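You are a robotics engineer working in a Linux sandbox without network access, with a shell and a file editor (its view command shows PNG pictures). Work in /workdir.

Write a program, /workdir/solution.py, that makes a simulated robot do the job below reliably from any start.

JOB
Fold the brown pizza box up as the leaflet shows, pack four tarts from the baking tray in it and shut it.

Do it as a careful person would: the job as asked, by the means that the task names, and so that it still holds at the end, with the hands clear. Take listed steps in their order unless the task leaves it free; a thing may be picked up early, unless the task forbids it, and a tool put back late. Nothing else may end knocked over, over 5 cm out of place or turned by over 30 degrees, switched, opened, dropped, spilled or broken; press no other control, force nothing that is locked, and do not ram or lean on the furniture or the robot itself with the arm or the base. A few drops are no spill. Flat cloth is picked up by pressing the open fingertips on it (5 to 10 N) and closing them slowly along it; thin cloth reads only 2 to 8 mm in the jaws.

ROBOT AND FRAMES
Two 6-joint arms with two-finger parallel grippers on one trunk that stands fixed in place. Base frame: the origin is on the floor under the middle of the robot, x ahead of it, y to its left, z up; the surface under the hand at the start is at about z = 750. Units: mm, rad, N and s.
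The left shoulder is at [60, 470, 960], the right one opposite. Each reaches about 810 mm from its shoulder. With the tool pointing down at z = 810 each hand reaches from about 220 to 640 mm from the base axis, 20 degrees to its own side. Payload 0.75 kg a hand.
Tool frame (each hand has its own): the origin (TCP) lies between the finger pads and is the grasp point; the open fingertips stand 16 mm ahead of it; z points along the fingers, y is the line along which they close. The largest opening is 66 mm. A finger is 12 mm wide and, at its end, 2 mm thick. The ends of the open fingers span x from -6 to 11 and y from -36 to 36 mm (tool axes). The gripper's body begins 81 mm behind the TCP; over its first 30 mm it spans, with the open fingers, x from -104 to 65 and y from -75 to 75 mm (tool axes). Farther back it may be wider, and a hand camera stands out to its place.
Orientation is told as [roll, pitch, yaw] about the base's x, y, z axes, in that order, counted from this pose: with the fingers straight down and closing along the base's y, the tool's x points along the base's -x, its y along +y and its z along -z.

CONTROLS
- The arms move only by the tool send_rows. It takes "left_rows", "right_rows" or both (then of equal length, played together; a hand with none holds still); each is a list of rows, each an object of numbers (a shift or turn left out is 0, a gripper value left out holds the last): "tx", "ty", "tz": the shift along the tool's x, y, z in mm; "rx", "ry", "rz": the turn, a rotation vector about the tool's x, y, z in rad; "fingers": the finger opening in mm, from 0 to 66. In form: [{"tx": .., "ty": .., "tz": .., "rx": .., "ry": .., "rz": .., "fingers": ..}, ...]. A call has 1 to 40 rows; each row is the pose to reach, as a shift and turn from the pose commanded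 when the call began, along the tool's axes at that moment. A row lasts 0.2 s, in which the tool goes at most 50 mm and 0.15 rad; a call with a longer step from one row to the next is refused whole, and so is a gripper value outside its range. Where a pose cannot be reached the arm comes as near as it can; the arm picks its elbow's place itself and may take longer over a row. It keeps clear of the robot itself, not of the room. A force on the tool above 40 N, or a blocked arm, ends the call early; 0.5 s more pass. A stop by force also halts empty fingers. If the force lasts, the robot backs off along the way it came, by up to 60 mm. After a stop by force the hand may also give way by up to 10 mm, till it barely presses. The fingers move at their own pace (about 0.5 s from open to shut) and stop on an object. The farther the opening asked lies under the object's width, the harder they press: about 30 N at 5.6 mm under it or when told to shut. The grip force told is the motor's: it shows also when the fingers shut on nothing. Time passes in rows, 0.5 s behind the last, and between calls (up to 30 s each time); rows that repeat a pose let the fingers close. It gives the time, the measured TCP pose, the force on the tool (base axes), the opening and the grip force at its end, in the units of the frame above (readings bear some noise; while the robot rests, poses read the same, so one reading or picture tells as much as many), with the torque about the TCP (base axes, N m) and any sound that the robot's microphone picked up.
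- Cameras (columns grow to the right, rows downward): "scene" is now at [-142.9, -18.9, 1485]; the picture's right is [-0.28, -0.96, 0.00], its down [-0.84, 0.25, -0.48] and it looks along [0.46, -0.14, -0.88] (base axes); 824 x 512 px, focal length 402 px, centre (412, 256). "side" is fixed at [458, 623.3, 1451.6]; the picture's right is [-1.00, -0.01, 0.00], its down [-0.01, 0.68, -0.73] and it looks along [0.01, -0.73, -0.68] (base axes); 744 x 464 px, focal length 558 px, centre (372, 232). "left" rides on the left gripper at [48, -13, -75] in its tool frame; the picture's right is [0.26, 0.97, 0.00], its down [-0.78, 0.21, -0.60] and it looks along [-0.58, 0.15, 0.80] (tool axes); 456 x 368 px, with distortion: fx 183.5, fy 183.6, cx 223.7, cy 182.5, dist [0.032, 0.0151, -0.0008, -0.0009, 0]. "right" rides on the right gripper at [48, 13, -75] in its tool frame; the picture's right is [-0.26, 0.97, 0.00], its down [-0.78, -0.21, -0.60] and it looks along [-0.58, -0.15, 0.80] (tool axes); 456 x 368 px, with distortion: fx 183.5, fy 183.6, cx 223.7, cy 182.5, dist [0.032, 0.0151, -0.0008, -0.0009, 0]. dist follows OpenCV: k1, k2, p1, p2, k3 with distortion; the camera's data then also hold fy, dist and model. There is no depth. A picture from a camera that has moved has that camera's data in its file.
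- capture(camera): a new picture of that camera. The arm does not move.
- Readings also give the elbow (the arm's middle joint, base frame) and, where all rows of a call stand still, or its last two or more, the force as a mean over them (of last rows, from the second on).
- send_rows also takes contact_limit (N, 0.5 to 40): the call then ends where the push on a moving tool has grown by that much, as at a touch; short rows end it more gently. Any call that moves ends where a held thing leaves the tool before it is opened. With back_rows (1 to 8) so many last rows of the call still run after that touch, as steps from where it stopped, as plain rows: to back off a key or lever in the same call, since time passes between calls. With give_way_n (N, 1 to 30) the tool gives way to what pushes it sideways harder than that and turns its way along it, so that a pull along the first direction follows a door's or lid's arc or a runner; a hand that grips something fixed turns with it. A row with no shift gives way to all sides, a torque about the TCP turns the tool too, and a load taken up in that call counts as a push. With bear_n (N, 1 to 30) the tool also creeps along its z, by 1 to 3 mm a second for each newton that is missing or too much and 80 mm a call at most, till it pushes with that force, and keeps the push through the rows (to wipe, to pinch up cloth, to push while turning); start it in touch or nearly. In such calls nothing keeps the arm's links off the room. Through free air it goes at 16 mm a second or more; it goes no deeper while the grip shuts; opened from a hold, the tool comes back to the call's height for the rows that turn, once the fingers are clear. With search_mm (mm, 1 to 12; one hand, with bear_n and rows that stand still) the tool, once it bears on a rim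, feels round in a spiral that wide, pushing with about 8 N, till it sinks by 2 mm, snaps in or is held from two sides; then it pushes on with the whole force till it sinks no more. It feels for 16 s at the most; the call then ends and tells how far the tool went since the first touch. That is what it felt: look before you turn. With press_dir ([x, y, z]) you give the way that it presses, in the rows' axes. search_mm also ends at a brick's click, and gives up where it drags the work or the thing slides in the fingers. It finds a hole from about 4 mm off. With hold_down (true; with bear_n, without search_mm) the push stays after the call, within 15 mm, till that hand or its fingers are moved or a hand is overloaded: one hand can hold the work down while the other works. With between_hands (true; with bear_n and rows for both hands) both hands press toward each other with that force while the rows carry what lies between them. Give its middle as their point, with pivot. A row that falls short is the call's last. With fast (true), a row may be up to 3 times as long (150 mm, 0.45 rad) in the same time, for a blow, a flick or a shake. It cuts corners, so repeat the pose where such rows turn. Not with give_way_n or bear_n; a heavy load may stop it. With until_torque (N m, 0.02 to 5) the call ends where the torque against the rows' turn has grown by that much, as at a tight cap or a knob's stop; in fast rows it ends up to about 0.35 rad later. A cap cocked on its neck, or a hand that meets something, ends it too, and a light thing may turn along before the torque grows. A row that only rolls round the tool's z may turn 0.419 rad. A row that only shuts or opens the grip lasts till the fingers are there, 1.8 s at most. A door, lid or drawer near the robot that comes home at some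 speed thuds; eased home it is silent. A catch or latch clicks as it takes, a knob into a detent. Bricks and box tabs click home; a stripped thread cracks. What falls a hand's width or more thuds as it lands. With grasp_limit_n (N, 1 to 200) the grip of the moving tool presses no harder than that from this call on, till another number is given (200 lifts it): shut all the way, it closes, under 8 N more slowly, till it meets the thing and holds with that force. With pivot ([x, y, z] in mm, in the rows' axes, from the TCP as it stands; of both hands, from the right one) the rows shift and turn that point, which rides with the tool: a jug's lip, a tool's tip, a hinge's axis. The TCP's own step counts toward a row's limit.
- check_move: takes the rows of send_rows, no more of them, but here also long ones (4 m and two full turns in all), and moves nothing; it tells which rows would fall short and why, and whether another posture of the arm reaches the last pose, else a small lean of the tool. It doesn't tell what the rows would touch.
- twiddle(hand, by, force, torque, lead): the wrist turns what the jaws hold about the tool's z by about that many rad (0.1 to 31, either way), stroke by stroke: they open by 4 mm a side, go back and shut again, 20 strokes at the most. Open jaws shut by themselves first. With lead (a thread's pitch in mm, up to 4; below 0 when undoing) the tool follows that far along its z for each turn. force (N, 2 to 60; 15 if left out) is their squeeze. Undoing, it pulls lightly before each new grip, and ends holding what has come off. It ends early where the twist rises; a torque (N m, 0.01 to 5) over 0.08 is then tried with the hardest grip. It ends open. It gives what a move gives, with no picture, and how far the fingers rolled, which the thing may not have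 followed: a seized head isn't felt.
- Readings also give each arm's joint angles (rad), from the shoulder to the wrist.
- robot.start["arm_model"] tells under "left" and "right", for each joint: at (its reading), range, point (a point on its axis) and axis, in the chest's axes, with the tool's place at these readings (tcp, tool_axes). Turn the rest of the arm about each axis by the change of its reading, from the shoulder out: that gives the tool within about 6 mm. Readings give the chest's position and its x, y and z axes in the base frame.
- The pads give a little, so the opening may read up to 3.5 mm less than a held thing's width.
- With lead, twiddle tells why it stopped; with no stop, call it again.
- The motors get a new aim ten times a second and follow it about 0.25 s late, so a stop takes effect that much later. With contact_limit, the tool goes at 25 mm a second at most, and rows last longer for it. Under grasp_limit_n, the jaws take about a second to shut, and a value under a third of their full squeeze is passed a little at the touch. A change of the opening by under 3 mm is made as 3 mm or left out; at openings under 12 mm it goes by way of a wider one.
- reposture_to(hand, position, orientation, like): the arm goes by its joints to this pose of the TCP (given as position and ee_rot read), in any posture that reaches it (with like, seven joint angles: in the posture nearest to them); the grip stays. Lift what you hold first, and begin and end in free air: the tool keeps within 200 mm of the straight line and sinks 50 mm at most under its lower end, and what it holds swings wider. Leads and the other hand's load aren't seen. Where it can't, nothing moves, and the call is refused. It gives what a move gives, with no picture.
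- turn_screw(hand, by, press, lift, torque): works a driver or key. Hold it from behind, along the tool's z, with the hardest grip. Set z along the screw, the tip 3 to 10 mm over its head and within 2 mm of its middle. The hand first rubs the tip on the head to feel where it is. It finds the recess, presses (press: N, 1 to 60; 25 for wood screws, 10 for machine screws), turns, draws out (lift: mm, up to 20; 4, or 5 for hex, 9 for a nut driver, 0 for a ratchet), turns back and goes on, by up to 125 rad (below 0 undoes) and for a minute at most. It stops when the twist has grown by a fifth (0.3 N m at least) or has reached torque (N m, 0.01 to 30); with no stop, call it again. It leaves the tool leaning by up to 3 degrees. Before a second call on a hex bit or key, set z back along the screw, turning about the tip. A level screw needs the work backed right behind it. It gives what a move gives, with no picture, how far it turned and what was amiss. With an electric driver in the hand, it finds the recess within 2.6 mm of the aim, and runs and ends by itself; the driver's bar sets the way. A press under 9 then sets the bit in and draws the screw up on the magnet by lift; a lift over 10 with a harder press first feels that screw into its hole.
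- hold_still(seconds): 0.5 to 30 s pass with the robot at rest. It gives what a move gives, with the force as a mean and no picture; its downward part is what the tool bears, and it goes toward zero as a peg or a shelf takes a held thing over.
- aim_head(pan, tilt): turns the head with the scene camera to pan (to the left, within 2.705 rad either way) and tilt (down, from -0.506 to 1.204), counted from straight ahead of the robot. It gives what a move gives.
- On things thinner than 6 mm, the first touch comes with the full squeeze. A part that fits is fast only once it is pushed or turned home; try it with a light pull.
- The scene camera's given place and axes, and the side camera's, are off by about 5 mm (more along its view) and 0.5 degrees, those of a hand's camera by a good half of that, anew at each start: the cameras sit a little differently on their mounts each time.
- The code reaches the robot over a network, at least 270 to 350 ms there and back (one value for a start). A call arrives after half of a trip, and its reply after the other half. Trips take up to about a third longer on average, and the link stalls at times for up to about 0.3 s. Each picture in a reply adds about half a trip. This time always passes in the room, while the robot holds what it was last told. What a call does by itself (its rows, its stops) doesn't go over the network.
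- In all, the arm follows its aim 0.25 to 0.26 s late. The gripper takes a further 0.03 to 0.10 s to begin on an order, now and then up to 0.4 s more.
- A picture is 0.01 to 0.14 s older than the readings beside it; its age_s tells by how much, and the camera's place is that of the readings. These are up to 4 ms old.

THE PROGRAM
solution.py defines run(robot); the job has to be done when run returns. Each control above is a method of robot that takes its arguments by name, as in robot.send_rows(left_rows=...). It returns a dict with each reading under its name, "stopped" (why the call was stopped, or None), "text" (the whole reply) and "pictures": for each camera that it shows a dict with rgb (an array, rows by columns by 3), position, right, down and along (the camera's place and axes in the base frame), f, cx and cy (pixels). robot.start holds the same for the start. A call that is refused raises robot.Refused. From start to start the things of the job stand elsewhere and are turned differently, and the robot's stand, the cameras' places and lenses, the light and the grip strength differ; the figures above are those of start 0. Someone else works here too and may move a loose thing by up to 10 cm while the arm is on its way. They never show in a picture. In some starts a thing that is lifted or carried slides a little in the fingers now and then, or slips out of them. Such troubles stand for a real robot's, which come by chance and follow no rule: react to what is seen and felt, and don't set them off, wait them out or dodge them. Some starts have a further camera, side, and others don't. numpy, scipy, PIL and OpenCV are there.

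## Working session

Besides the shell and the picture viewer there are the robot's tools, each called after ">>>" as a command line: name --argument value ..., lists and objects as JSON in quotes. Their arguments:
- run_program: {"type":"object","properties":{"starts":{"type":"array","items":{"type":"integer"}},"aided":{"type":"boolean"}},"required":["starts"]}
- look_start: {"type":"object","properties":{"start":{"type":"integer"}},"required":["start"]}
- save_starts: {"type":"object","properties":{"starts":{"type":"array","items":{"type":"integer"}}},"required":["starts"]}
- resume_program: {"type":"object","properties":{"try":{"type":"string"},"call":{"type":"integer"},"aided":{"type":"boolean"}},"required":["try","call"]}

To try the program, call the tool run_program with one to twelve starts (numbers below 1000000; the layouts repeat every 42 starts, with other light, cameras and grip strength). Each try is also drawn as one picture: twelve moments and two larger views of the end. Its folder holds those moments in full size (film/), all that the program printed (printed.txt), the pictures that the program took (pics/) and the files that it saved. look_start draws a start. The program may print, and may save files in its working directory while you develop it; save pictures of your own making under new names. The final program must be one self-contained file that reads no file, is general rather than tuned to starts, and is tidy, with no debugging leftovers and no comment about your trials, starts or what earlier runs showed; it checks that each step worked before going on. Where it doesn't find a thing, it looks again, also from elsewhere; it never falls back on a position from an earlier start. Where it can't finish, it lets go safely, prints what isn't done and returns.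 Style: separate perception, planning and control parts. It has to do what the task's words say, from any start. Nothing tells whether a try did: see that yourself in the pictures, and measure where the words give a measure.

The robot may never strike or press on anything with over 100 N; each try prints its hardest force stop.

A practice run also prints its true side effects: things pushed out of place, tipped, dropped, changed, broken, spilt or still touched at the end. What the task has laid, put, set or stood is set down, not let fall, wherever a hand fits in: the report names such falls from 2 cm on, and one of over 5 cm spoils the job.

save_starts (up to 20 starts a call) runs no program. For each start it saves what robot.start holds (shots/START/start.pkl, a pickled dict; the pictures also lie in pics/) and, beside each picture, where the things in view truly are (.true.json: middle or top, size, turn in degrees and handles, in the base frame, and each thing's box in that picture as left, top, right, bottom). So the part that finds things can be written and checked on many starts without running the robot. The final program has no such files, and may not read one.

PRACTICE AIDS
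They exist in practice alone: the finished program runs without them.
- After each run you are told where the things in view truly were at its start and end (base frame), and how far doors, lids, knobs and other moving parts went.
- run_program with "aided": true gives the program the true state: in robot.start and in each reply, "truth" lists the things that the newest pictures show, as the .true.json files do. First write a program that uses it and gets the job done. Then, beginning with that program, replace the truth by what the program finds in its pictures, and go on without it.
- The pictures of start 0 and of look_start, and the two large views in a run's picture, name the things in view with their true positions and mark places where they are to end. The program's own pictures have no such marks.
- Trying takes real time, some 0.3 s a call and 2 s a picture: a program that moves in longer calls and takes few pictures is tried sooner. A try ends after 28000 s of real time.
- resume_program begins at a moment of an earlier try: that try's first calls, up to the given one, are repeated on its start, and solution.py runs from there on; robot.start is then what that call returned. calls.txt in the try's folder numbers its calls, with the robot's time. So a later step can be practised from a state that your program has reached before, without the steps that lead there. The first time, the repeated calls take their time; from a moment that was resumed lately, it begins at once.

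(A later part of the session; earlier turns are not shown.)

```bash
cd /workdir && grep -h -B4 "TROUBLE.*limit" runs/092_*/out.txt runs/087_*/out.txt | grep -v Setback | cut -c1-250 | sed 's/the right arm was stopped in//; s/(the readings are.*one//' | head -60
```

```text
63 lookR 92/1 s0 [494 -317 28] z1 T[494 -319 28] 
66 nip d5 in [-15 2] /21 out [41 2] w56 g8 F [-0 -4 15]
   STOP 67 stopped in row 25 (right hand): the force on the tool passed its limit [-0.4, 1.4, 7.8]
68 TROUBLE  row 25 (right hand): the force on the tool passed its limit at 40 N (the readings are from after the stop); the commanded pinch:1601 < crease:1632 < fold_sides:2036
--
65 lookR 94/2 s0 [477 -283 -3] z-0 T[471 -292 -3] 
68 nip d5 in [-17 2] /22 out [40 2] w56 g7 F [1 -4 13]
   STOP 69 stopped in row 26 (right hand): the force on the tool passed its limit [-0.3, -0.1, 7.0]
70 TROUBLE  row 26 (right hand): the force on the tool passed its limit at 40 N (the readings are from after the stop); the commanded pinch:1601 < crease:1632 < fold_sides:2036
--
63 lookR 153/29 s0 [446 -261 -16] z0 T[439 -265 -16] ns=78(79)
65 lookR 93/3 s0 [447 -261 -16] z0 T[439 -265 -16] 
   STOP 69 stopped in row 12 (right hand): the force on the tool passed its limit [-1.6, -0.4, 1.4]
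70 TROUBLE  row 12 (right hand): the force on the tool passed its limit at 40 N (the readings are from after the stop); the commanded pinch:1601 < crease:1632 < fold_sides:2036
--
118 nip -2.7 d5 in [-10 3] /12 out [48 1] w58 g10 F [0 0 26]
120 regrip in [-11 4] /10 out [47 9] w58 g15 F [0 6 19]
   STOP 121 stopped in row 8 (right hand): the force on the tool passed its limit  [-1.4, -1.0, 0.3]
122 TROUBLE  row 8 (right hand): the force on the tool passed its limit at 40 N (the readings are from after the stop); the commanded  prise:1583 < crease:1629 < fold_sides:2038
--
122 regrip in [-22 2] /13 out [37 5] w59 g14 F [-1 9 26]
123 lifted in [-23 3] /13 out [27 28] w56 g13 F [-2 7 26]
   STOP 124 stopped in row 2 (right hand): the force on the tool passed its limit  [0.0, -0.6, 0.2]
125 TROUBLE  row 2 (right hand): the force on the tool passed its limit at 40 N (the readings are from after the stop); the commanded  prise:1586 < crease:1629 < fold_sides:2038
--
110 nip -1.8 d8 in [-12 4] /12 out [48 2] w59 g8 F [1 -2 19]
112 regrip in [-16 4] /12 out [43 8] w59 g15 F [-1 9 21]
   STOP 113 stopped in row 12 (right hand): the force on the tool passed its limit [-2.1, -1.5, 0.5]
114 TROUBLE  row 12 (right hand): the force on the tool passed its limit at 40 N (the readings are from after the stop); the commanded prise:1580 < crease:1626 < fold_sides:2028
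--
29 lookR 114/3 s0 [430 -236 -22] z0 T[435 -238 -22] 
32 nip d5 in [-10 2] /13 out [49 1] w59 g10 F [2 -2 16]
   STOP 33 stopped in row 10 (right hand): the force on the tool passed its limit [1.3, 2.3, 0.2]
34 TROUBLE  row 10 (right hand): the force on the tool passed its limit at 40 N (the readings are from after the stop); the commanded pinch:1598 < crease:1629 < fold_sides:2026
--
55 lookR 107/3 s0 [440 -249 18] z0 T[441 -242 18] ns=37(30)
60 nip d5 in [-14 4] /21 out [42 4] w56 g7 F [0 -2 12]
   STOP 61 stopped in row 26 (right hand): the force on the tool passed its limit [-1.1, -1.2, 3.3]
62 TROUBLE  row 26 (right hand): the force on the tool passed its limit at 42 N (the readings are from after the stop); the commanded pinch:1598 < crease:1629 < fold_sides:2026
--
89 lookR 152/30 s0 [469 -275 19] z1 T[471 -265 19] 
91 lookR 110/3 s0 [470 -274 18] z0 T[471 -265 19] 
   STOP 94 stopped in row 15 (right hand): the force on the tool passed its limit [-0.2, -0.5, 6.9]
95 TROUBLE  row 15 (right hand): the force on the tool passed its limit at 40 N (the readings are from after the stop); the commanded pinch:1598 < crease:1629 < fold_sides:2026
--
743 harder tip [-21 -71 49] err [-1 -6 5] F [-5 -5 22] w66 g0
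744 left tip [-21 -71 49] err [-1 -6 5] F [-5 -5 22] w66 g0
   STOP 745 stopped in row 6 (right hand): the force on the tool passed its limit  [0.4, -1.0, 3.1]
746 TROUBLE  row 6 (right hand): the force on the tool passed its limit at 47 N (the readings are from after the stop); the commanded  press_lid:1996 < shut:2109 < shut_box:2111
--
157 lookR 136/40 s1 [418 -297 0] z1 T[418 -292 0] 
159 lookR 79/1 s0 [420 -295 0] z0 T[418 -292 0] 
   STOP 162 stopped in row 28 (right hand): the force on the tool passed its limit [0.1, 1.7, 5.0]
163 TROUBLE  row 28 (right hand): the force on the tool passed its limit at 40 N (the readings are from after the stop); the commanded pinch:1598 < crease:1629 < fold_sides:2028
```

>>> run_program --starts '[420,421,422,423,424,425,426,427,428,429,430,432]'

```text
start 420: the program ran to its end; ended at 1666 s after 660 calls; force stops 0; side effects: none; picture: runs/094_start420/film.png
truly, at the start (base frame, mm): brown pizza box middle [438.0, -149.0, 751.0], turned 156.0 degrees; tart middle [501.0, 224.0, 764.0], turned 87.0 degrees; brown pizza box inside top [438.0, -150.0, 753.0], turned 156.0 degrees; tart middle [564.0, 124.0, 764.0], turned 37.0 degrees; tart middle [583.0, 206.0, 764.0], turned 137.0 degrees; tart middle [482.0, 143.0, 764.0], turned -13.0 degrees; brown pizza box right side middle [337.0, -104.0, 751.0], turned to 0.0 degrees (shut 90.0, open 0.0); brown pizza box right front ear middle [385.0, 3.0, 751.0], turned to -0.0 degrees (shut 90.0, open 0.0); brown pizza box front wall middle [486.0, -43.0, 751.0], turned to -0.0 degrees (shut 90.0, open 0.0); brown pizza box wall top middle [497.0, -18.0, 751.0], turned to -0.0 degrees (shut 90.0, open 0.0); brown pizza box right back ear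 middle [291.0, -209.0, 751.0], turned to 0.0 degrees (shut 90.0, open 0.0); brown pizza box inner wall middle [508.0, 7.0, 751.0], turned to 0.0 degrees (shut 90.0, open 0.0); brown pizza box back wall middle [391.0, -255.0, 751.0], turned to -0.0 degrees (shut 90.0, open 0.0); brown pizza box left side middle [540.0, -194.0, 751.0], turned to 0.0 degrees (shut 90.0, open 0.0); brown pizza box left front ear middle [587.0, -87.0, 751.0], turned to -0.0 degrees (shut 90.0, open 0.0); brown pizza box right lid wing middle [253.0, -317.0, 751.0], turned to 0.0 degrees (shut 90.0, open 0.0)
truly, at the end (base frame, mm): brown pizza box middle [354.0, -185.0, 751.0], turned 179.0 degrees; tart middle [323.0, -212.0, 763.0], turned -42.0 degrees; brown pizza box inside top [353.0, -187.0, 753.0], turned 179.0 degrees; tart middle [379.0, -212.0, 763.0], turned 95.0 degrees; tart middle [383.0, -151.0, 763.0], turned 49.0 degrees; tart middle [324.0, -149.0, 763.0], turned 96.0 degrees; red towel middle [416.0, 440.0, 771.0], its own corners [[446.0, 491.0, 751.0], [460.0, 377.0, 751.0], [414.0, 402.0, 787.0], [389.0, 546.0, 751.0]], 27% lying open; brown pizza box right back ear middle [292.0, -273.0, 776.0], turned to 89.4 degrees (shut 90.0, open 0.0); brown pizza box back wall middle [352.0, -278.0, 776.0], turned to 87.5 degrees (shut 90.0, open 0.0); baking tray middle [532.0, 174.0, 754.0], turned -13.0 degrees; brown pizza box left back ear middle [412.0, -275.0, 776.0], turned to 89.4 degrees (shut 90.0, open 0.0)
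truly, parts that move: brown pizza box right side turns from 90 (shut) to 0 (open) degrees: 0 at the start, 0 to 139.2 on the way, 89.7 at the end; brown pizza box right front ear turns from 90 (shut) to 0 (open) degrees: -0 at the start, -9.6 to 150.5 on the way, 89.6 at the end; brown pizza box front wall turns from 90 (shut) to 0 (open) degrees: -0 at the start, -0.2 to 90.6 on the way, 89.4 at the end; brown pizza box wall top turns from 90 (shut) to 0 (open) degrees: -0 at the start, -0.1 to 95.1 on the way, 91.5 at the end; brown pizza box right back ear turns from 90 (shut) to 0 (open) degrees: 0 at the start, -9.6 to 149.8 on the way, 89.4 at the end; brown pizza box inner wall turns from 90 (shut) to 0 (open) degrees: 0 at the start, -0.2 to 148.4 on the way, 88.4 at the end; brown pizza box back wall turns from 90 (shut) to 0 (open) degrees: -0 at the start, -2.3 to 91.4 on the way, 87.5 at the end; brown pizza box left side turns from 90 (shut) to 0 (open) degrees: 0 at the start, 0 to 139.8 on the way, 89.6 at the end
The box is folded, packed with four tarts and shut.

start 421: the program ran to its end; ended at 1505 s after 630 calls; force stops 0; side effects: none; picture: runs/094_start421/film.png
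truly, at the start (base frame, mm): brown pizza box middle [333.0, -138.0, 751.0], turned 173.0 degrees; tart middle [493.0, 263.0, 764.0], turned 144.0 degrees; brown pizza box inside top [333.0, -140.0, 753.0], turned 173.0 degrees; tart middle [401.0, 188.0, 764.0], turned -6.0 degrees; tart middle [409.0, 271.0, 764.0], turned 94.0 degrees; tart middle [484.0, 179.0, 764.0], turned 44.0 degrees; brown pizza box front wall middle [348.0, -23.0, 751.0], turned to -0.0 degrees (shut 90.0, open 0.0); brown pizza box wall top middle [351.0, 4.0, 751.0], turned to -0.0 degrees (shut 90.0, open 0.0); brown pizza box inner wall middle [354.0, 31.0, 751.0], turned to 0.0 degrees (shut 90.0, open 0.0); brown pizza box left front ear middle [457.0, -35.0, 751.0], turned to -0.0 degrees (shut 90.0, open 0.0); brown pizza box left side middle [443.0, -152.0, 751.0], turned to 0.0 degrees (shut 90.0, open 0.0); brown pizza box right front ear middle [238.0, -8.0, 751.0], turned to -0.0 degrees (shut 90.0, open 0.0); brown pizza box right side middle [223.0, -124.0, 751.0], turned to 0.0 degrees (shut 90.0, open 0.0); baking tray middle [447.0, 225.0, 754.0], turned -6.0 degrees; brown pizza box back wall middle [318.0, -253.0, 751.0], turned to -0.0 degrees (shut 90.0, open 0.0); brown pizza box left back ear middle [428.0, -266.0, 751.0], turned to 0.0 degrees (shut 90.0, open 0.0)
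truly, at the end (base frame, mm): brown pizza box middle [356.0, -188.0, 751.0], turned 176.0 degrees; tart middle [325.0, -208.0, 763.0], turned -37.0 degrees; brown pizza box inside top [356.0, -189.0, 753.0], turned 176.0 degrees; tart middle [382.0, -215.0, 763.0], turned 97.0 degrees; tart middle [393.0, -151.0, 763.0], turned 53.0 degrees; tart middle [330.0, -146.0, 763.0], turned 99.0 degrees; red towel middle [316.0, 540.0, 771.0], its own corners [[346.0, 591.0, 751.0], [360.0, 477.0, 751.0], [314.0, 502.0, 787.0], [289.0, 646.0, 751.0]], 27% lying open; baking tray middle [447.0, 225.0, 754.0], turned -6.0 degrees; brown pizza box back wall middle [350.0, -280.0, 776.0], turned to 87.5 degrees (shut 90.0, open 0.0); brown pizza box right back ear middle [291.0, -272.0, 775.0], turned to 89.4 degrees (shut 90.0, open 0.0); brown pizza box left back ear middle [410.0, -280.0, 776.0], turned to 89.4 degrees (shut 90.0, open 0.0)
truly, parts that move: brown pizza box front wall turns from 90 (shut) to 0 (open) degrees: -0 at the start, -0.2 to 90.6 on the way, 89.4 at the end; brown pizza box wall top turns from 90 (shut) to 0 (open) degrees: -0 at the start, -0 to 95.1 on the way, 91.5 at the end; brown pizza box inner wall turns from 90 (shut) to 0 (open) degrees: 0 at the start, 0 to 150.1 on the way, 87.9 at the end; brown pizza box left front ear turns from 90 (shut) to 0 (open) degrees: -0 at the start, -5.6 to 150.1 on the way, 89.6 at the end; brown pizza box left side turns from 90 (shut) to 0 (open) degrees: 0 at the start, 0 to 138.4 on the way, 89.6 at the end; brown pizza box right front ear turns from 90 (shut) to 0 (open) degrees: -0 at the start, -27.9 to 150.4 on the way, 89.6 at the end; brown pizza box right side turns from 90 (shut) to 0 (open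) degrees: 0 at the start, 0 to 146.6 on the way, 90.4 at the end; brown pizza box back wall turns from 90 (shut) to 0 (open) degrees: -0 at the start, -3.2 to 90.5 on the way, 87.5 at the end
Setback: a tart is not where it was seen.
The box is folded, packed with four tarts and shut.

start 422: the program ran to its end; ended at 1619 s after 669 calls; force stops 1, the hardest at 40 N; side effects: none; picture: runs/094_start422/film.png
truly, at the start (base frame, mm): brown pizza box middle [375.0, -146.0, 751.0], turned 164.0 degrees; tart middle [459.0, 284.0, 764.0], turned 160.0 degrees; brown pizza box inside top [374.0, -148.0, 753.0], turned 164.0 degrees; tart middle [390.0, 187.0, 764.0], turned 10.0 degrees; tart middle [376.0, 270.0, 764.0], turned 110.0 degrees; tart middle [473.0, 201.0, 764.0], turned 60.0 degrees; brown pizza box right side middle [268.0, -115.0, 751.0], turned to 0.0 degrees (shut 90.0, open 0.0); brown pizza box right front ear middle [301.0, -2.0, 751.0], turned to -0.0 degrees (shut 90.0, open 0.0); brown pizza box front wall middle [407.0, -35.0, 751.0], turned to -0.0 degrees (shut 90.0, open 0.0); brown pizza box wall top middle [415.0, -9.0, 751.0], turned to -0.0 degrees (shut 90.0, open 0.0); brown pizza box right back ear middle [236.0, -226.0, 751.0], turned to 0.0 degrees (shut 90.0, open 0.0); baking tray middle [424.0, 236.0, 754.0], turned 10.0 degrees; brown pizza box inner wall middle [422.0, 17.0, 751.0], turned to 0.0 degrees (shut 90.0, open 0.0); brown pizza box back wall middle [342.0, -257.0, 751.0], turned to -0.0 degrees (shut 90.0, open 0.0); brown pizza box left side middle [481.0, -177.0, 751.0], turned to 0.0 degrees (shut 90.0, open 0.0); brown pizza box left front ear middle [514.0, -64.0, 751.0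], turned to -0.0 degrees (shut 90.0, open 0.0)
truly, at the end (base frame, mm): brown pizza box middle [362.0, -191.0, 751.0], turned 176.0 degrees; tart middle [331.0, -214.0, 763.0], turned -18.0 degrees; brown pizza box inside top [362.0, -193.0, 753.0], turned 176.0 degrees; tart middle [386.0, -217.0, 763.0], turned 113.0 degrees; tart middle [397.0, -156.0, 763.0], turned 72.0 degrees; tart middle [336.0, -148.0, 763.0], turned 116.0 degrees; red towel middle [366.0, 490.0, 771.0], its own corners [[396.0, 541.0, 751.0], [410.0, 427.0, 751.0], [364.0, 452.0, 787.0], [339.0, 596.0, 751.0]], 27% lying open; baking tray middle [424.0, 236.0, 754.0], turned 10.0 degrees; brown pizza box right back ear middle [296.0, -276.0, 776.0], turned to 89.5 degrees (shut 90.0, open 0.0); brown pizza box back wall middle [356.0, -283.0, 776.0], turned to 88.3 degrees (shut 90.0, open 0.0); brown pizza box left back ear middle [416.0, -283.0, 776.0], turned to 89.5 degrees (shut 90.0, open 0.0)
truly, parts that move: brown pizza box right side turns from 90 (shut) to 0 (open) degrees: 0 at the start, 0 to 143.4 on the way, 89.6 at the end; brown pizza box right front ear turns from 90 (shut) to 0 (open) degrees: -0 at the start, -20.4 to 151.3 on the way, 89.6 at the end; brown pizza box front wall turns from 90 (shut) to 0 (open) degrees: -0 at the start, -0.2 to 90.6 on the way, 89.4 at the end; brown pizza box wall top turns from 90 (shut) to 0 (open) degrees: -0 at the start, -0.1 to 95.1 on the way, 92.1 at the end; brown pizza box right back ear turns from 90 (shut) to 0 (open) degrees: 0 at the start, -20.4 to 148 on the way, 89.5 at the end; brown pizza box inner wall turns from 90 (shut) to 0 (open) degrees: 0 at the start, -0.1 to 150.3 on the way, 87.1 at the end; brown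 pizza box back wall turns from 90 (shut) to 0 (open) degrees: -0 at the start, -3.9 to 90.5 on the way, 88.3 at the end; brown pizza box left side turns from 90 (shut) to 0 (open) degrees: 0 at the start, 0 to 137.2 on the way, 89.5 at the end
Setback: the right arm was stopped in row 11 (right hand): the force on the tool passed its limit at 40 N (the readings are from after the stop); the commanded pose is now the measured one.
The box is folded, packed with four tarts and shut.

start 423: the program ran to its end; ended at 1597 s after 665 calls; force stops 0; side effects: none; picture: runs/094_start423/film.png
truly, at the start (base frame, mm): brown pizza box middle [511.0, -267.0, 751.0], turned 166.0 degrees; tart middle [624.0, 110.0, 764.0], turned -25.0 degrees; brown pizza box inside top [510.0, -269.0, 753.0], turned 166.0 degrees; tart middle [555.0, 158.0, 764.0], turned -125.0 degrees; tart middle [506.0, 90.0, 764.0], turned -75.0 degrees; tart middle [575.0, 41.0, 764.0], turned 25.0 degrees; brown pizza box right side middle [404.0, -240.0, 751.0], turned to 0.0 degrees (shut 90.0, open 0.0); brown pizza box right front ear middle [433.0, -126.0, 751.0], turned to -0.0 degrees (shut 90.0, open 0.0); brown pizza box right back ear middle [375.0, -352.0, 751.0], turned to 0.0 degrees (shut 90.0, open 0.0); brown pizza box front wall middle [540.0, -155.0, 751.0], turned to -0.0 degrees (shut 90.0, open 0.0); brown pizza box back wall middle [482.0, -380.0, 751.0], turned to -0.0 degrees (shut 90.0, open 0.0); brown pizza box wall top middle [546.0, -129.0, 751.0], turned to -0.0 degrees (shut 90.0, open 0.0); red towel middle [416.0, 440.0, 771.0], its own corners [[446.0, 491.0, 751.0], [460.0, 377.0, 751.0], [414.0, 402.0, 787.0], [389.0, 546.0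, 751.0]], 27% lying open; brown pizza box inner wall middle [553.0, -103.0, 751.0], turned to 0.0 degrees (shut 90.0, open 0.0); brown pizza box right lid wing middle [356.0, -465.0, 751.0], turned to 0.0 degrees (shut 90.0, open 0.0); brown pizza box left side middle [618.0, -295.0, 751.0], turned to 0.0 degrees (shut 90.0, open 0.0)
truly, at the end (base frame, mm): brown pizza box middle [371.0, -194.0, 751.0], turned 176.0 degrees; tart middle [342.0, -214.0, 763.0], turned -105.0 degrees; brown pizza box inside top [371.0, -195.0, 753.0], turned 176.0 degrees; tart middle [397.0, -221.0, 763.0], turned 85.0 degrees; tart middle [405.0, -158.0, 763.0], turned -164.0 degrees; tart middle [346.0, -151.0, 763.0], turned -63.0 degrees; red towel middle [416.0, 440.0, 771.0], its own corners [[446.0, 491.0, 751.0], [460.0, 377.0, 751.0], [414.0, 402.0, 787.0], [389.0, 546.0, 751.0]], 27% lying open; brown pizza box right back ear middle [306.0, -278.0, 776.0], turned to 89.4 degrees (shut 90.0, open 0.0); brown pizza box back wall middle [366.0, -286.0, 776.0], turned to 87.3 degrees (shut 90.0, open 0.0); brown pizza box left back ear middle [425.0, -286.0, 776.0], turned to 89.4 degrees (shut 90.0, open 0.0)
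truly, parts that move: brown pizza box right side turns from 90 (shut) to 0 (open) degrees: 0 at the start, 0 to 149.2 on the way, 89.8 at the end; brown pizza box right front ear turns from 90 (shut) to 0 (open) degrees: -0 at the start, -38.4 to 148.6 on the way, 89.6 at the end; brown pizza box right back ear turns from 90 (shut) to 0 (open) degrees: 0 at the start, -38.4 to 149 on the way, 89.4 at the end; brown pizza box front wall turns from 90 (shut) to 0 (open) degrees: -0 at the start, -0.2 to 90.6 on the way, 89.4 at the end; brown pizza box back wall turns from 90 (shut) to 0 (open) degrees: -0 at the start, -2.4 to 90.5 on the way, 87.3 at the end; brown pizza box wall top turns from 90 (shut) to 0 (open) degrees: -0 at the start, -0 to 95.1 on the way, 92.3 at the end; brown pizza box inner wall turns from 90 (shut) to 0 (open) degrees: 0 at the start, -0.1 to 146.5 on the way, 87.3 at the end; brown pizza box right lid wing turns from 90 (shut) to 0 (open) degrees: 0 at the start, 0 to 151.3 on the way, 87.8 at the end
The box is folded, packed with four tarts and shut.

start 424: the program ran to its end; ended at 1634 s after 715 calls; force stops 1, the hardest at 40 N; side effects: none; picture: runs/094_start424/film.png
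truly, at the start (base frame, mm): brown pizza box middle [426.0, -236.0, 751.0], turned 158.0 degrees; tart middle [412.0, 25.0, 764.0], turned -124.0 degrees; brown pizza box inside top [426.0, -237.0, 753.0], turned 158.0 degrees; tart middle [410.0, 143.0, 764.0], turned -174.0 degrees; tart middle [471.0, 85.0, 764.0], turned 136.0 degrees; tart middle [352.0, 83.0, 764.0], turned -74.0 degrees; baking tray middle [411.0, 84.0, 754.0], turned 136.0 degrees; brown pizza box back wall middle [384.0, -343.0, 751.0], turned to -0.0 degrees (shut 90.0, open 0.0); brown pizza box right side middle [324.0, -195.0, 751.0], turned to 0.0 degrees (shut 90.0, open 0.0); brown pizza box right back ear middle [281.0, -302.0, 751.0], turned to 0.0 degrees (shut 90.0, open 0.0); brown pizza box right front ear middle [367.0, -86.0, 751.0], turned to -0.0 degrees (shut 90.0, open 0.0); brown pizza box left side middle [529.0, -276.0, 751.0], turned to 0.0 degrees (shut 90.0, open 0.0); brown pizza box left back ear middle [487.0, -383.0, 751.0], turned to 0.0 degrees (shut 90.0, open 0.0); brown pizza box lid middle [343.0, -446.0, 751.0], turned to -0.0 degrees (shut 90.0, open 0.0); brown pizza box front wall middle [469.0, -128.0, 751.0], turned to -0.0 degrees (shut 90.0, open 0.0); brown pizza box right lid wing middle [248.0, -412.0, 751.0], turned to 0.0 degrees (shut 90.0, open 0.0)
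truly, at the end (base frame, mm): brown pizza box middle [395.0, -197.0, 751.0], turned 178.0 degrees; tart middle [365.0, -221.0, 763.0], turned -136.0 degrees; brown pizza box inside top [395.0, -199.0, 753.0], turned 178.0 degrees; tart middle [422.0, -215.0, 763.0], turned -12.0 degrees; tart middle [369.0, -155.0, 763.0], turned 100.0 degrees; tart middle [431.0, -158.0, 763.0], turned 150.0 degrees; red towel middle [416.0, 390.0, 771.0], its own corners [[446.0, 441.0, 751.0], [460.0, 327.0, 751.0], [414.0, 352.0, 787.0], [389.0, 496.0, 751.0]], 27% lying open; brown pizza box right back ear middle [332.0, -283.0, 776.0], turned to 89.4 degrees (shut 90.0, open 0.0); brown pizza box back wall middle [391.0, -290.0, 776.0], turned to 87.5 degrees (shut 90.0, open 0.0); brown pizza box left back ear middle [451.0, -288.0, 776.0], turned to 89.4 degrees (shut 90.0, open 0.0); baking tray middle [411.0, 84.0, 754.0], turned 136.0 degrees
truly, parts that move: brown pizza box back wall turns from 90 (shut) to 0 (open) degrees: -0 at the start, -2 to 90.5 on the way, 87.5 at the end; brown pizza box right side turns from 90 (shut) to 0 (open) degrees: 0 at the start, 0 to 147.5 on the way, 89.8 at the end; brown pizza box right back ear turns from 90 (shut) to 0 (open) degrees: 0 at the start, -30.7 to 148.2 on the way, 89.4 at the end; brown pizza box right front ear turns from 90 (shut) to 0 (open) degrees: -0 at the start, -30.8 to 146.7 on the way, 89.6 at the end; brown pizza box left side turns from 90 (shut) to 0 (open) degrees: 0 at the start, 0 to 135.7 on the way, 89.6 at the end; brown pizza box left back ear turns from 90 (shut) to 0 (open) degrees: 0 at the start, -1.8 to 147.4 on the way, 89.4 at the end; brown pizza box lid turns from 90 (shut) to 0 (open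) degrees: -0 at the start, -1.4 to 94.6 on the way, 94.6 at the end; brown pizza box front wall turns from 90 (shut) to 0 (open) degrees: -0 at the start, -0.7 to 90.6 on the way, 89.5 at the end
Setback: the right arm was stopped in row 12 (right hand): the force on the tool passed its limit at 40 N (the readings are from after the stop); the commanded pose is now the measured one.
The box is folded, packed with four tarts and shut.

start 425: the program ran to its end; ended at 1708 s after 738 calls; force stops 1, the hardest at 40 N; side effects: none; picture: runs/094_start425/film.png
truly, at the start (base frame, mm): brown pizza box middle [415.0, -205.0, 751.0], turned 157.0 degrees; tart middle [436.0, 130.0, 764.0], turned -126.0 degrees; brown pizza box inside top [414.0, -206.0, 753.0], turned 157.0 degrees; tart middle [427.0, 47.0, 764.0], turned -176.0 degrees; tart middle [511.0, 38.0, 764.0], turned 84.0 degrees; tart middle [519.0, 122.0, 764.0], turned 134.0 degrees; brown pizza box right side middle [313.0, -161.0, 751.0], turned to -0.0 degrees (shut 90.0, open 0.0); brown pizza box back wall middle [369.0, -311.0, 751.0], turned to -0.0 degrees (shut 90.0, open 0.0); brown pizza box front wall middle [461.0, -98.0, 751.0], turned to -0.0 degrees (shut 90.0, open 0.0); brown pizza box right back ear middle [268.0, -267.0, 751.0], turned to 0.0 degrees (shut 90.0, open 0.0); brown pizza box right front ear middle [360.0, -53.0, 751.0], turned to -0.0 degrees (shut 90.0, open 0.0); brown pizza box wall top middle [471.0, -73.0, 751.0], turned to -0.0 degrees (shut 90.0, open 0.0); brown pizza box left side middle [517.0, -248.0, 751.0], turned to -0.0 degrees (shut 90.0, open 0.0); brown pizza box inner wall middle [482.0, -48.0, 751.0], turned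 to 0.0 degrees (shut 90.0, open 0.0); brown pizza box left back ear middle [471.0, -354.0, 751.0], turned to 0.0 degrees (shut 90.0, open 0.0); brown pizza box left front ear middle [563.0, -140.0, 751.0], turned to -0.0 degrees (shut 90.0, open 0.0)
truly, at the end (base frame, mm): brown pizza box middle [361.0, -181.0, 751.0], turned 178.0 degrees; tart middle [332.0, -207.0, 763.0], turned 167.0 degrees; brown pizza box inside top [361.0, -183.0, 753.0], turned 178.0 degrees; tart middle [389.0, -206.0, 763.0], turned 149.0 degrees; tart middle [396.0, -146.0, 763.0], turned -151.0 degrees; tart middle [335.0, -142.0, 763.0], turned 103.0 degrees; red towel middle [416.0, 390.0, 771.0], its own corners [[446.0, 441.0, 751.0], [460.0, 327.0, 751.0], [414.0, 352.0, 787.0], [389.0, 496.0, 751.0]], 27% lying open; brown pizza box right back ear middle [299.0, -268.0, 776.0], turned to 89.4 degrees (shut 90.0, open 0.0); brown pizza box back wall middle [358.0, -274.0, 776.0], turned to 87.5 degrees (shut 90.0, open 0.0); brown pizza box left back ear middle [418.0, -272.0, 776.0], turned to 89.4 degrees (shut 90.0, open 0.0)
truly, parts that move: brown pizza box right side turns from 90 (shut) to 0 (open) degrees: -0 at the start, -0 to 135.6 on the way, 89.6 at the end; brown pizza box back wall turns from 90 (shut) to 0 (open) degrees: -0 at the start, -2.9 to 90.5 on the way, 87.5 at the end; brown pizza box front wall turns from 90 (shut) to 0 (open) degrees: -0 at the start, -0.8 to 93.6 on the way, 89.4 at the end; brown pizza box right back ear turns from 90 (shut) to 0 (open) degrees: 0 at the start, -2.3 to 143.2 on the way, 89.4 at the end; brown pizza box right front ear turns from 90 (shut) to 0 (open) degrees: -0 at the start, -2.3 to 151.7 on the way,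 89.6 at the end; brown pizza box wall top turns from 90 (shut) to 0 (open) degrees: -0 at the start, -0.1 to 95.1 on the way, 91.4 at the end; brown pizza box left side turns from 90 (shut) to 0 (open) degrees: -0 at the start, -0 to 134.4 on the way, 89.6 at the end; brown pizza box inner wall turns from 90 (shut) to 0 (open) degrees: 0 at the start, -0.1 to 149 on the way, 88 at the end
Setback: the right arm was stopped in row 15 (right hand): the force on the tool passed its limit at 40 N (the readings are from after the stop); the commanded pose is now the measured one.
The box is folded, packed with four tarts and shut.

start 426: the program ran to its end; ended at 1591 s after 629 calls; force stops 0; side effects: none; picture: runs/094_start426/film.png
truly, at the start (base frame, mm): brown pizza box middle [366.0, -312.0, 751.0], turned 168.0 degrees; tart middle [309.0, 50.0, 764.0], turned -118.0 degrees; brown pizza box inside top [366.0, -314.0, 753.0], turned 168.0 degrees; tart middle [396.0, -31.0, 764.0], turned 92.0 degrees; tart middle [393.0, 53.0, 764.0], turned 142.0 degrees; tart middle [312.0, -34.0, 764.0], turned -168.0 degrees; brown pizza box back wall middle [343.0, -426.0, 751.0], turned to -0.0 degrees (shut 90.0, open 0.0); brown pizza box left side middle [474.0, -335.0, 751.0], turned to 0.0 degrees (shut 90.0, open 0.0); baking tray middle [352.0, 10.0, 754.0], turned 92.0 degrees; brown pizza box right side middle [258.0, -290.0, 751.0], turned to 0.0 degrees (shut 90.0, open 0.0); brown pizza box front wall middle [389.0, -199.0, 751.0], turned to -0.0 degrees (shut 90.0, open 0.0); brown pizza box left back ear middle [451.0, -448.0, 751.0], turned to 0.0 degrees (shut 90.0, open 0.0); brown pizza box right back ear middle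 [235.0, -403.0, 751.0], turned to 0.0 degrees (shut 90.0, open 0.0); brown pizza box wall top middle [395.0, -172.0, 751.0], turned to -0.0 degrees (shut 90.0, open 0.0); brown pizza box left front ear middle [498.0, -220.0, 751.0], turned to -0.0 degrees (shut 90.0, open 0.0); brown pizza box right front ear middle [282.0, -175.0, 751.0], turned to -0.0 degrees (shut 90.0, open 0.0)
truly, at the end (base frame, mm): brown pizza box middle [357.0, -227.0, 751.0], turned 179.0 degrees; tart middle [326.0, -254.0, 763.0], turned 176.0 degrees; brown pizza box inside top [357.0, -229.0, 753.0], turned 179.0 degrees; tart middle [384.0, -255.0, 763.0], turned 173.0 degrees; tart middle [389.0, -191.0, 763.0], turned -138.0 degrees; tart middle [329.0, -190.0, 763.0], turned 117.0 degrees; red towel middle [366.0, 340.0, 771.0], its own corners [[396.0, 391.0, 751.0], [410.0, 277.0, 751.0], [364.0, 302.0, 787.0], [339.0, 446.0, 751.0]], 27% lying open; brown pizza box right back ear middle [296.0, -315.0, 776.0], turned to 89.4 degrees (shut 90.0, open 0.0); brown pizza box back wall middle [356.0, -320.0, 776.0], turned to 87.5 degrees (shut 90.0, open 0.0); brown pizza box left back ear middle [416.0, -316.0, 776.0], turned to 89.4 degrees (shut 90.0, open 0.0); brown pizza box lid middle [357.0, -234.0, 796.0], turned to 94.6 degrees (shut 90.0, open 0.0); brown pizza box right lid wing middle [274.0, -231.0, 778.0], turned to 87.8 degrees (shut 90.0, open 0.0); brown pizza box right side middle [270.0, -226.0, 776.0], turned to 89.8 degrees (shut 90.0, open 0.0)
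truly, parts that move: brown pizza box back wall turns from 90 (shut) to 0 (open) degrees: -0 at the start, -1.3 to 90.5 on the way, 87.5 at the end; brown pizza box left side turns from 90 (shut) to 0 (open) degrees: 0 at the start, 0 to 139.4 on the way, 89.6 at the end; brown pizza box right side turns from 90 (shut) to 0 (open) degrees: 0 at the start, 0 to 141.4 on the way, 89.8 at the end; brown pizza box front wall turns from 90 (shut) to 0 (open) degrees: -0 at the start, -0.2 to 90.6 on the way, 89.4 at the end; brown pizza box left back ear turns from 90 (shut) to 0 (open) degrees: 0 at the start, -7.1 to 149.4 on the way, 89.4 at the end; brown pizza box right back ear turns from 90 (shut) to 0 (open) degrees: 0 at the start, -14.2 to 149.5 on the way, 89.4 at the end; brown pizza box wall top turns from 90 (shut) to 0 (open) degrees: -0 at the start, -0 to 95 on the way, 91.2 at the end; brown pizza box left front ear turns from 90 (shut) to 0 (open) degrees: -0 at the start, -6.8 to 147.3 on the way, 89.6 at the end
The box is folded, packed with four tarts and shut.

start 427: the program ran to its end; ended at 1614 s after 683 calls; force stops 0; side effects: none; picture: runs/094_start427/film.png
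truly, at the start (base frame, mm): brown pizza box middle [450.0, -149.0, 751.0], turned 143.0 degrees; tart middle [453.0, 93.0, 764.0], turned -78.0 degrees; brown pizza box inside top [449.0, -151.0, 753.0], turned 143.0 degrees; tart middle [450.0, 177.0, 764.0], turned -178.0 degrees; tart middle [366.0, 173.0, 764.0], turned -128.0 degrees; tart middle [369.0, 89.0, 764.0], turned -28.0 degrees; brown pizza box right side middle [361.0, -83.0, 751.0], turned to 0.0 degrees (shut 90.0, open 0.0); brown pizza box right back ear middle [293.0, -176.0, 751.0], turned to 0.0 degrees (shut 90.0, open 0.0); brown pizza box back wall middle [381.0, -242.0, 751.0], turned to -0.0 degrees (shut 90.0, open 0.0); brown pizza box right front ear middle [432.0, 11.0, 751.0], turned to -0.0 degrees (shut 90.0, open 0.0); brown pizza box front wall middle [519.0, -57.0, 751.0], turned to -0.0 degrees (shut 90.0, open 0.0); brown pizza box right lid wing middle [233.0, -274.0, 751.0], turned to 0.0 degrees (shut 90.0, open 0.0); brown pizza box wall top middle [536.0, -35.0, 751.0], turned to -0.0 degrees (shut 90.0, open 0.0); brown pizza box lid middle [315.0, -331.0, 751.0], turned to -0.0 degrees (shut 90.0, open 0.0); baking tray middle [409.0, 133.0, 754.0], turned -178.0 degrees; brown pizza box left side middle [539.0, -215.0, 751.0], turned to -0.0 degrees (shut 90.0, open 0.0)
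truly, at the end (base frame, mm): brown pizza box middle [351.0, -196.0, 751.0], turned 177.0 degrees; tart middle [319.0, -219.0, 763.0], turned -45.0 degrees; brown pizza box inside top [350.0, -198.0, 753.0], turned 177.0 degrees; tart middle [376.0, -228.0, 763.0], turned -14.0 degrees; tart middle [385.0, -162.0, 763.0], turned -150.0 degrees; tart middle [322.0, -157.0, 763.0], turned 165.0 degrees; red towel middle [416.0, 440.0, 771.0], its own corners [[446.0, 491.0, 751.0], [460.0, 377.0, 751.0], [414.0, 402.0, 787.0], [389.0, 546.0, 751.0]], 27% lying open; baking tray middle [409.0, 133.0, 754.0], turned -178.0 degrees; brown pizza box right back ear middle [286.0, -281.0, 775.0], turned to 89.4 degrees (shut 90.0, open 0.0); brown pizza box back wall middle [345.0, -288.0, 776.0], turned to 87.5 degrees (shut 90.0, open 0.0); brown pizza box left back ear middle [405.0, -288.0, 776.0], turned to 89.4 degrees (shut 90.0, open 0.0)
truly, parts that move: brown pizza box right side turns from 90 (shut) to 0 (open) degrees: 0 at the start, 0 to 139.3 on the way, 90 at the end; brown pizza box right back ear turns from 90 (shut) to 0 (open) degrees: 0 at the start, -9.9 to 148.7 on the way, 89.4 at the end; brown pizza box back wall turns from 90 (shut) to 0 (open) degrees: -0 at the start, -3.1 to 90.5 on the way, 87.5 at the end; brown pizza box right front ear turns from 90 (shut) to 0 (open) degrees: -0 at the start, -9.9 to 149.3 on the way, 89.6 at the end; brown pizza box front wall turns from 90 (shut) to 0 (open) degrees: -0 at the start, -0.2 to 90.6 on the way, 89.5 at the end; brown pizza box right lid wing turns from 90 (shut) to 0 (open) degrees: 0 at the start, 0 to 151.1 on the way, 87.8 at the end; brown pizza box wall top turns from 90 (shut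) to 0 (open) degrees: -0 at the start, -0.2 to 95.1 on the way, 91.1 at the end; brown pizza box lid turns from 90 (shut) to 0 (open) degrees: -0 at the start, -1.2 to 94.6 on the way, 94.6 at the end
Setback: a tart is not where it was seen.
The box is folded, packed with four tarts and shut.

start 428: the program ran to its end; ended at 1578 s after 637 calls; force stops 0; side effects: none; picture: runs/094_start428/film.png
truly, at the start (base frame, mm): brown pizza box middle [371.0, -208.0, 751.0], turned 170.0 degrees; tart middle [466.0, 173.0, 764.0], turned -102.0 degrees; brown pizza box inside top [371.0, -210.0, 753.0], turned 170.0 degrees; tart middle [419.0, 282.0, 764.0], turned -152.0 degrees; tart middle [497.0, 251.0, 764.0], turned 158.0 degrees; tart middle [388.0, 204.0, 764.0], turned -52.0 degrees; brown pizza box front wall middle [392.0, -94.0, 751.0], turned to -0.0 degrees (shut 90.0, open 0.0); brown pizza box right front ear middle [283.0, -73.0, 751.0], turned to -0.0 degrees (shut 90.0, open 0.0); brown pizza box wall top middle [397.0, -67.0, 751.0], turned to -0.0 degrees (shut 90.0, open 0.0); brown pizza box inner wall middle [401.0, -41.0, 751.0], turned to 0.0 degrees (shut 90.0, open 0.0); brown pizza box right side middle [262.0, -188.0, 751.0], turned to 0.0 degrees (shut 90.0, open 0.0); brown pizza box left front ear middle [501.0, -112.0, 751.0], turned to -0.0 degrees (shut 90.0, open 0.0); brown pizza box left side middle [480.0, -228.0, 751.0], turned to 0.0 degrees (shut 90.0, open 0.0); baking tray middle [442.0, 228.0, 754.0], turned 158.0 degrees; brown pizza box back wall middle [350.0, -322.0, 751.0], turned to -0.0 degrees (shut 90.0, open 0.0); brown pizza box right back ear middle [242.0, -302.0, 751.0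], turned to 0.0 degrees (shut 90.0, open 0.0)
truly, at the end (base frame, mm): brown pizza box middle [362.0, -184.0, 751.0], turned 179.0 degrees; tart middle [333.0, -207.0, 763.0], turned -80.0 degrees; brown pizza box inside top [362.0, -185.0, 753.0], turned 179.0 degrees; tart middle [389.0, -209.0, 763.0], turned -42.0 degrees; tart middle [398.0, -144.0, 763.0], turned 168.0 degrees; tart middle [334.0, -145.0, 763.0], turned 118.0 degrees; red towel middle [366.0, 490.0, 771.0], its own corners [[396.0, 541.0, 751.0], [410.0, 427.0, 751.0], [364.0, 452.0, 787.0], [339.0, 596.0, 751.0]], 27% lying open; baking tray middle [442.0, 228.0, 754.0], turned 158.0 degrees; brown pizza box right back ear middle [300.0, -271.0, 776.0], turned to 89.4 degrees (shut 90.0, open 0.0); brown pizza box back wall middle [360.0, -276.0, 776.0], turned to 87.5 degrees (shut 90.0, open 0.0); brown pizza box left back ear middle [420.0, -273.0, 776.0], turned to 89.4 degrees (shut 90.0, open 0.0)
truly, parts that move: brown pizza box front wall turns from 90 (shut) to 0 (open) degrees: -0 at the start, -0.2 to 90.6 on the way, 89.4 at the end; brown pizza box right front ear turns from 90 (shut) to 0 (open) degrees: -0 at the start, -9.7 to 150.1 on the way, 89.6 at the end; brown pizza box wall top turns from 90 (shut) to 0 (open) degrees: -0 at the start, -0 to 95 on the way, 92.2 at the end; brown pizza box inner wall turns from 90 (shut) to 0 (open) degrees: 0 at the start, 0 to 151.8 on the way, 87 at the end; brown pizza box right side turns from 90 (shut) to 0 (open) degrees: 0 at the start, 0 to 139.2 on the way, 89.6 at the end; brown pizza box left front ear turns from 90 (shut) to 0 (open) degrees: -0 at the start, -6.2 to 150.7 on the way, 89.6 at the end; brown pizza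 box left side turns from 90 (shut) to 0 (open) degrees: 0 at the start, 0 to 138.7 on the way, 89.5 at the end; brown pizza box back wall turns from 90 (shut) to 0 (open) degrees: -0 at the start, -2.8 to 90.5 on the way, 87.5 at the end
The box is folded, packed with four tarts and shut.

start 429: the program ran to its end; ended at 1643 s after 688 calls; force stops 0; side effects: none; picture: runs/094_start429/film.png
truly, at the start (base frame, mm): brown pizza box middle [323.0, -152.0, 751.0], turned -171.0 degrees; tart middle [384.0, 175.0, 764.0], turned 116.0 degrees; brown pizza box inside top [323.0, -153.0, 753.0], turned -171.0 degrees; tart middle [407.0, 94.0, 764.0], turned 16.0 degrees; tart middle [465.0, 198.0, 764.0], turned 166.0 degrees; tart middle [488.0, 118.0, 764.0], turned 66.0 degrees; baking tray middle [436.0, 146.0, 754.0], turned 16.0 degrees; brown pizza box front wall middle [304.0, -37.0, 751.0], turned to -0.0 degrees (shut 90.0, open 0.0); brown pizza box left side middle [432.0, -134.0, 751.0], turned to 0.0 degrees (shut 90.0, open 0.0); brown pizza box wall top middle [299.0, -10.0, 751.0], turned to -0.0 degrees (shut 90.0, open 0.0); brown pizza box right side middle [213.0, -170.0, 751.0], turned to 0.0 degrees (shut 90.0, open 0.0); brown pizza box left front ear middle [413.0, -18.0, 751.0], turned to -0.0 degrees (shut 90.0, open 0.0); brown pizza box back wall middle [341.0, -266.0, 751.0], turned to -0.0 degrees (shut 90.0, open 0.0); brown pizza box inner wall middle [295.0, 16.0, 751.0], turned to 0.0 degrees (shut 90.0, open 0.0); brown pizza box right front ear middle [194.0, -54.0, 751.0], turned to -0.0 degrees (shut 90.0, open 0.0); brown pizza box left back ear middle [450.0, -247.0, 751.0], turned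 to 0.0 degrees (shut 90.0, open 0.0)
truly, at the end (base frame, mm): brown pizza box middle [365.0, -187.0, 751.0], turned 176.0 degrees; tart middle [334.0, -207.0, 763.0], turned -5.0 degrees; brown pizza box inside top [364.0, -188.0, 753.0], turned 176.0 degrees; tart middle [388.0, -211.0, 763.0], turned -179.0 degrees; tart middle [399.0, -149.0, 763.0], turned 36.0 degrees; tart middle [340.0, -146.0, 763.0], turned 131.0 degrees; red towel middle [316.0, 490.0, 771.0], its own corners [[346.0, 541.0, 751.0], [360.0, 427.0, 751.0], [314.0, 452.0, 787.0], [289.0, 596.0, 751.0]], 27% lying open; square bowl middle [657.0, 359.0, 921.0], turned -101.0 degrees; baking tray middle [440.0, 147.0, 754.0], turned 18.0 degrees; brown pizza box back wall middle [358.0, -279.0, 776.0], turned to 87.5 degrees (shut 90.0, open 0.0); brown pizza box right back ear middle [299.0, -271.0, 776.0], turned to 89.4 degrees (shut 90.0, open 0.0); square bowl middle [704.0, 480.0, 922.0], turned -119.0 degrees; brown pizza box left back ear middle [418.0, -279.0, 776.0], turned to 89.4 degrees (shut 90.0, open 0.0)
truly, parts that move: brown pizza box front wall turns from 90 (shut) to 0 (open) degrees: -0 at the start, -0.2 to 90.6 on the way, 89.4 at the end; brown pizza box left side turns from 90 (shut) to 0 (open) degrees: 0 at the start, 0 to 138.2 on the way, 89.5 at the end; brown pizza box wall top turns from 90 (shut) to 0 (open) degrees: -0 at the start, -0.3 to 95.1 on the way, 92.2 at the end; brown pizza box right side turns from 90 (shut) to 0 (open) degrees: 0 at the start, 0 to 138.2 on the way, 89.7 at the end; brown pizza box left front ear turns from 90 (shut) to 0 (open) degrees: -0 at the start, -5.4 to 150.7 on the way, 89.6 at the end; brown pizza box back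 wall turns from 90 (shut) to 0 (open) degrees: -0 at the start, -3 to 90.5 on the way, 87.5 at the end; brown pizza box inner wall turns from 90 (shut) to 0 (open) degrees: 0 at the start, -0.6 to 155 on the way, 87 at the end; brown pizza box right front ear turns from 90 (shut) to 0 (open) degrees: -0 at the start, -7.6 to 151 on the way, 89.6 at the end
The box is folded, packed with four tarts and shut.

start 430: the program ran to its end; ended at 1589 s after 637 calls; force stops 1, the hardest at 40 N; side effects: none; picture: runs/094_start430/film.png
truly, at the start (base frame, mm): brown pizza box middle [418.0, -247.0, 751.0], turned -162.0 degrees; tart middle [488.0, 103.0, 764.0], turned -111.0 degrees; brown pizza box inside top [418.0, -248.0, 753.0], turned -162.0 degrees; tart middle [584.0, 33.0, 764.0], turned 99.0 degrees; tart middle [571.0, 116.0, 764.0], turned 149.0 degrees; tart middle [501.0, 20.0, 764.0], turned -161.0 degrees; brown pizza box right front ear middle [277.0, -169.0, 751.0], turned to -0.0 degrees (shut 90.0, open 0.0); brown pizza box front wall middle [382.0, -137.0, 751.0], turned to -0.0 degrees (shut 90.0, open 0.0); brown pizza box wall top middle [374.0, -111.0, 751.0], turned to -0.0 degrees (shut 90.0, open 0.0); brown pizza box inner wall middle [366.0, -85.0, 751.0], turned to 0.0 degrees (shut 90.0, open 0.0); brown pizza box right side middle [312.0, -281.0, 751.0], turned to 0.0 degrees (shut 90.0, open 0.0); brown pizza box left front ear middle [487.0, -101.0, 751.0], turned to -0.0 degrees (shut 90.0, open 0.0); baking tray middle [536.0, 68.0, 754.0], turned 99.0 degrees; brown pizza box left side middle [523.0, -213.0, 751.0], turned to 0.0 degrees (shut 90.0, open 0.0); brown pizza box right back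 ear middle [348.0, -390.0, 751.0], turned to 0.0 degrees (shut 90.0, open 0.0); brown pizza box back wall middle [453.0, -357.0, 751.0], turned to -0.0 degrees (shut 90.0, open 0.0)
truly, at the end (base frame, mm): brown pizza box middle [365.0, -194.0, 751.0], turned 178.0 degrees; tart middle [335.0, -216.0, 763.0], turned 174.0 degrees; brown pizza box inside top [365.0, -195.0, 753.0], turned 178.0 degrees; tart middle [391.0, -219.0, 763.0], turned -50.0 degrees; tart middle [400.0, -158.0, 763.0], turned 72.0 degrees; tart middle [338.0, -154.0, 763.0], turned 114.0 degrees; red towel middle [416.0, 390.0, 771.0], its own corners [[446.0, 441.0, 751.0], [460.0, 327.0, 751.0], [414.0, 352.0, 787.0], [389.0, 496.0, 751.0]], 27% lying open; brown pizza box right back ear middle [302.0, -280.0, 775.0], turned to 89.4 degrees (shut 90.0, open 0.0); brown pizza box back wall middle [361.0, -286.0, 776.0], turned to 87.5 degrees (shut 90.0, open 0.0); brown pizza box left back ear middle [421.0, -285.0, 776.0], turned to 89.4 degrees (shut 90.0, open 0.0)
truly, parts that move: brown pizza box right front ear turns from 90 (shut) to 0 (open) degrees: -0 at the start, -27.9 to 149.3 on the way, 89.6 at the end; brown pizza box front wall turns from 90 (shut) to 0 (open) degrees: -0 at the start, -0.2 to 90.6 on the way, 89.4 at the end; brown pizza box wall top turns from 90 (shut) to 0 (open) degrees: -0 at the start, -0.1 to 95.1 on the way, 91.5 at the end; brown pizza box inner wall turns from 90 (shut) to 0 (open) degrees: 0 at the start, 0 to 155 on the way, 88.4 at the end; brown pizza box right side turns from 90 (shut) to 0 (open) degrees: 0 at the start, 0 to 146.7 on the way, 90.4 at the end; brown pizza box left front ear turns from 90 (shut) to 0 (open) degrees: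 -0 at the start, -6 to 148.9 on the way, 89.6 at the end; brown pizza box left side turns from 90 (shut) to 0 (open) degrees: 0 at the start, 0 to 138.6 on the way, 89.6 at the end; brown pizza box right back ear turns from 90 (shut) to 0 (open) degrees: 0 at the start, -27.9 to 148.1 on the way, 89.4 at the end
Setback: the right arm was stopped in row 12 (right hand): the force on the tool passed its limit at 40 N (the readings are from after the stop); the commanded pose is now the measured one.
The box is folded, packed with four tarts and shut.

start 432: the program ran to its end; ended at 1592 s after 698 calls; force stops 0; side effects: none; picture: runs/094_start432/film.png
truly, at the start (base frame, mm): brown pizza box middle [434.0, -283.0, 751.0], turned 175.0 degrees; tart middle [408.0, 77.0, 764.0], turned -11.0 degrees; brown pizza box inside top [433.0, -284.0, 753.0], turned 175.0 degrees; tart middle [329.0, 107.0, 764.0], turned -111.0 degrees; tart middle [377.0, -2.0, 764.0], turned 39.0 degrees; tart middle [299.0, 29.0, 764.0], turned -61.0 degrees; brown pizza box back wall middle [424.0, -398.0, 751.0], turned to -0.0 degrees (shut 90.0, open 0.0); brown pizza box right back ear middle [314.0, -388.0, 751.0], turned to 0.0 degrees (shut 90.0, open 0.0); brown pizza box right side middle [323.0, -273.0, 751.0], turned to 0.0 degrees (shut 90.0, open 0.0); baking tray middle [353.0, 53.0, 754.0], turned -111.0 degrees; brown pizza box left back ear middle [534.0, -406.0, 751.0], turned to 0.0 degrees (shut 90.0, open 0.0); brown pizza box lid middle [415.0, -508.0, 751.0], turned to 0.0 degrees (shut 90.0, open 0.0); brown pizza box left side middle [544.0, -292.0, 751.0], turned to 0.0 degrees (shut 90.0, open 0.0); brown pizza box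 right lid wing middle [314.0, -503.0, 751.0], turned to 0.0 degrees (shut 90.0, open 0.0); brown pizza box front wall middle [443.0, -167.0, 751.0], turned to -0.0 degrees (shut 90.0, open 0.0); brown pizza box right front ear middle [333.0, -156.0, 751.0], turned to -0.0 degrees (shut 90.0, open 0.0)
truly, at the end (base frame, mm): brown pizza box middle [365.0, -203.0, 751.0], turned -180.0 degrees; tart middle [332.0, -231.0, 763.0], turned -80.0 degrees; brown pizza box inside top [365.0, -205.0, 753.0], turned -180.0 degrees; tart middle [398.0, -166.0, 763.0], turned -137.0 degrees; tart middle [334.0, -169.0, 763.0], turned -43.0 degrees; red towel middle [366.0, 390.0, 771.0], its own corners [[396.0, 441.0, 751.0], [410.0, 327.0, 751.0], [364.0, 352.0, 787.0], [339.0, 496.0, 751.0]], 27% lying open; brown pizza box right back ear middle [305.0, -292.0, 775.0], turned to 89.4 degrees (shut 90.0, open 0.0); brown pizza box back wall middle [365.0, -296.0, 776.0], turned to 87.5 degrees (shut 90.0, open 0.0); brown pizza box left back ear middle [424.0, -292.0, 776.0], turned to 89.4 degrees (shut 90.0, open 0.0); baking tray middle [353.0, 53.0, 754.0], turned -111.0 degrees
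truly, parts that move: brown pizza box back wall turns from 90 (shut) to 0 (open) degrees: -0 at the start, -3.3 to 90.5 on the way, 87.5 at the end; brown pizza box right back ear turns from 90 (shut) to 0 (open) degrees: 0 at the start, -33.3 to 147.8 on the way, 89.4 at the end; brown pizza box right side turns from 90 (shut) to 0 (open) degrees: 0 at the start, 0 to 148.1 on the way, 90.4 at the end; brown pizza box left back ear turns from 90 (shut) to 0 (open) degrees: 0 at the start, -1.2 to 151.2 on the way, 89.4 at the end; brown pizza box lid turns from 90 (shut) to 0 (open) degrees: 0 at the start, -1.2 to 94.6 on the way, 94.6 at the end; brown pizza box left side turns from 90 (shut) to 0 (open) degrees: 0 at the start, 0 to 135 on the way, 89.6 at the end; brown pizza box right lid wing turns from 90 (shut) to 0 (open) degrees: 0 at the start, -1.1 to 149 on the way, 87.9 at the end; brown pizza box front wall turns from 90 (shut) to 0 (open) degrees: -0 at the start, -0.3 to 90.6 on the way, 89.4 at the end
The box is folded, packed with four tarts and shut.
```

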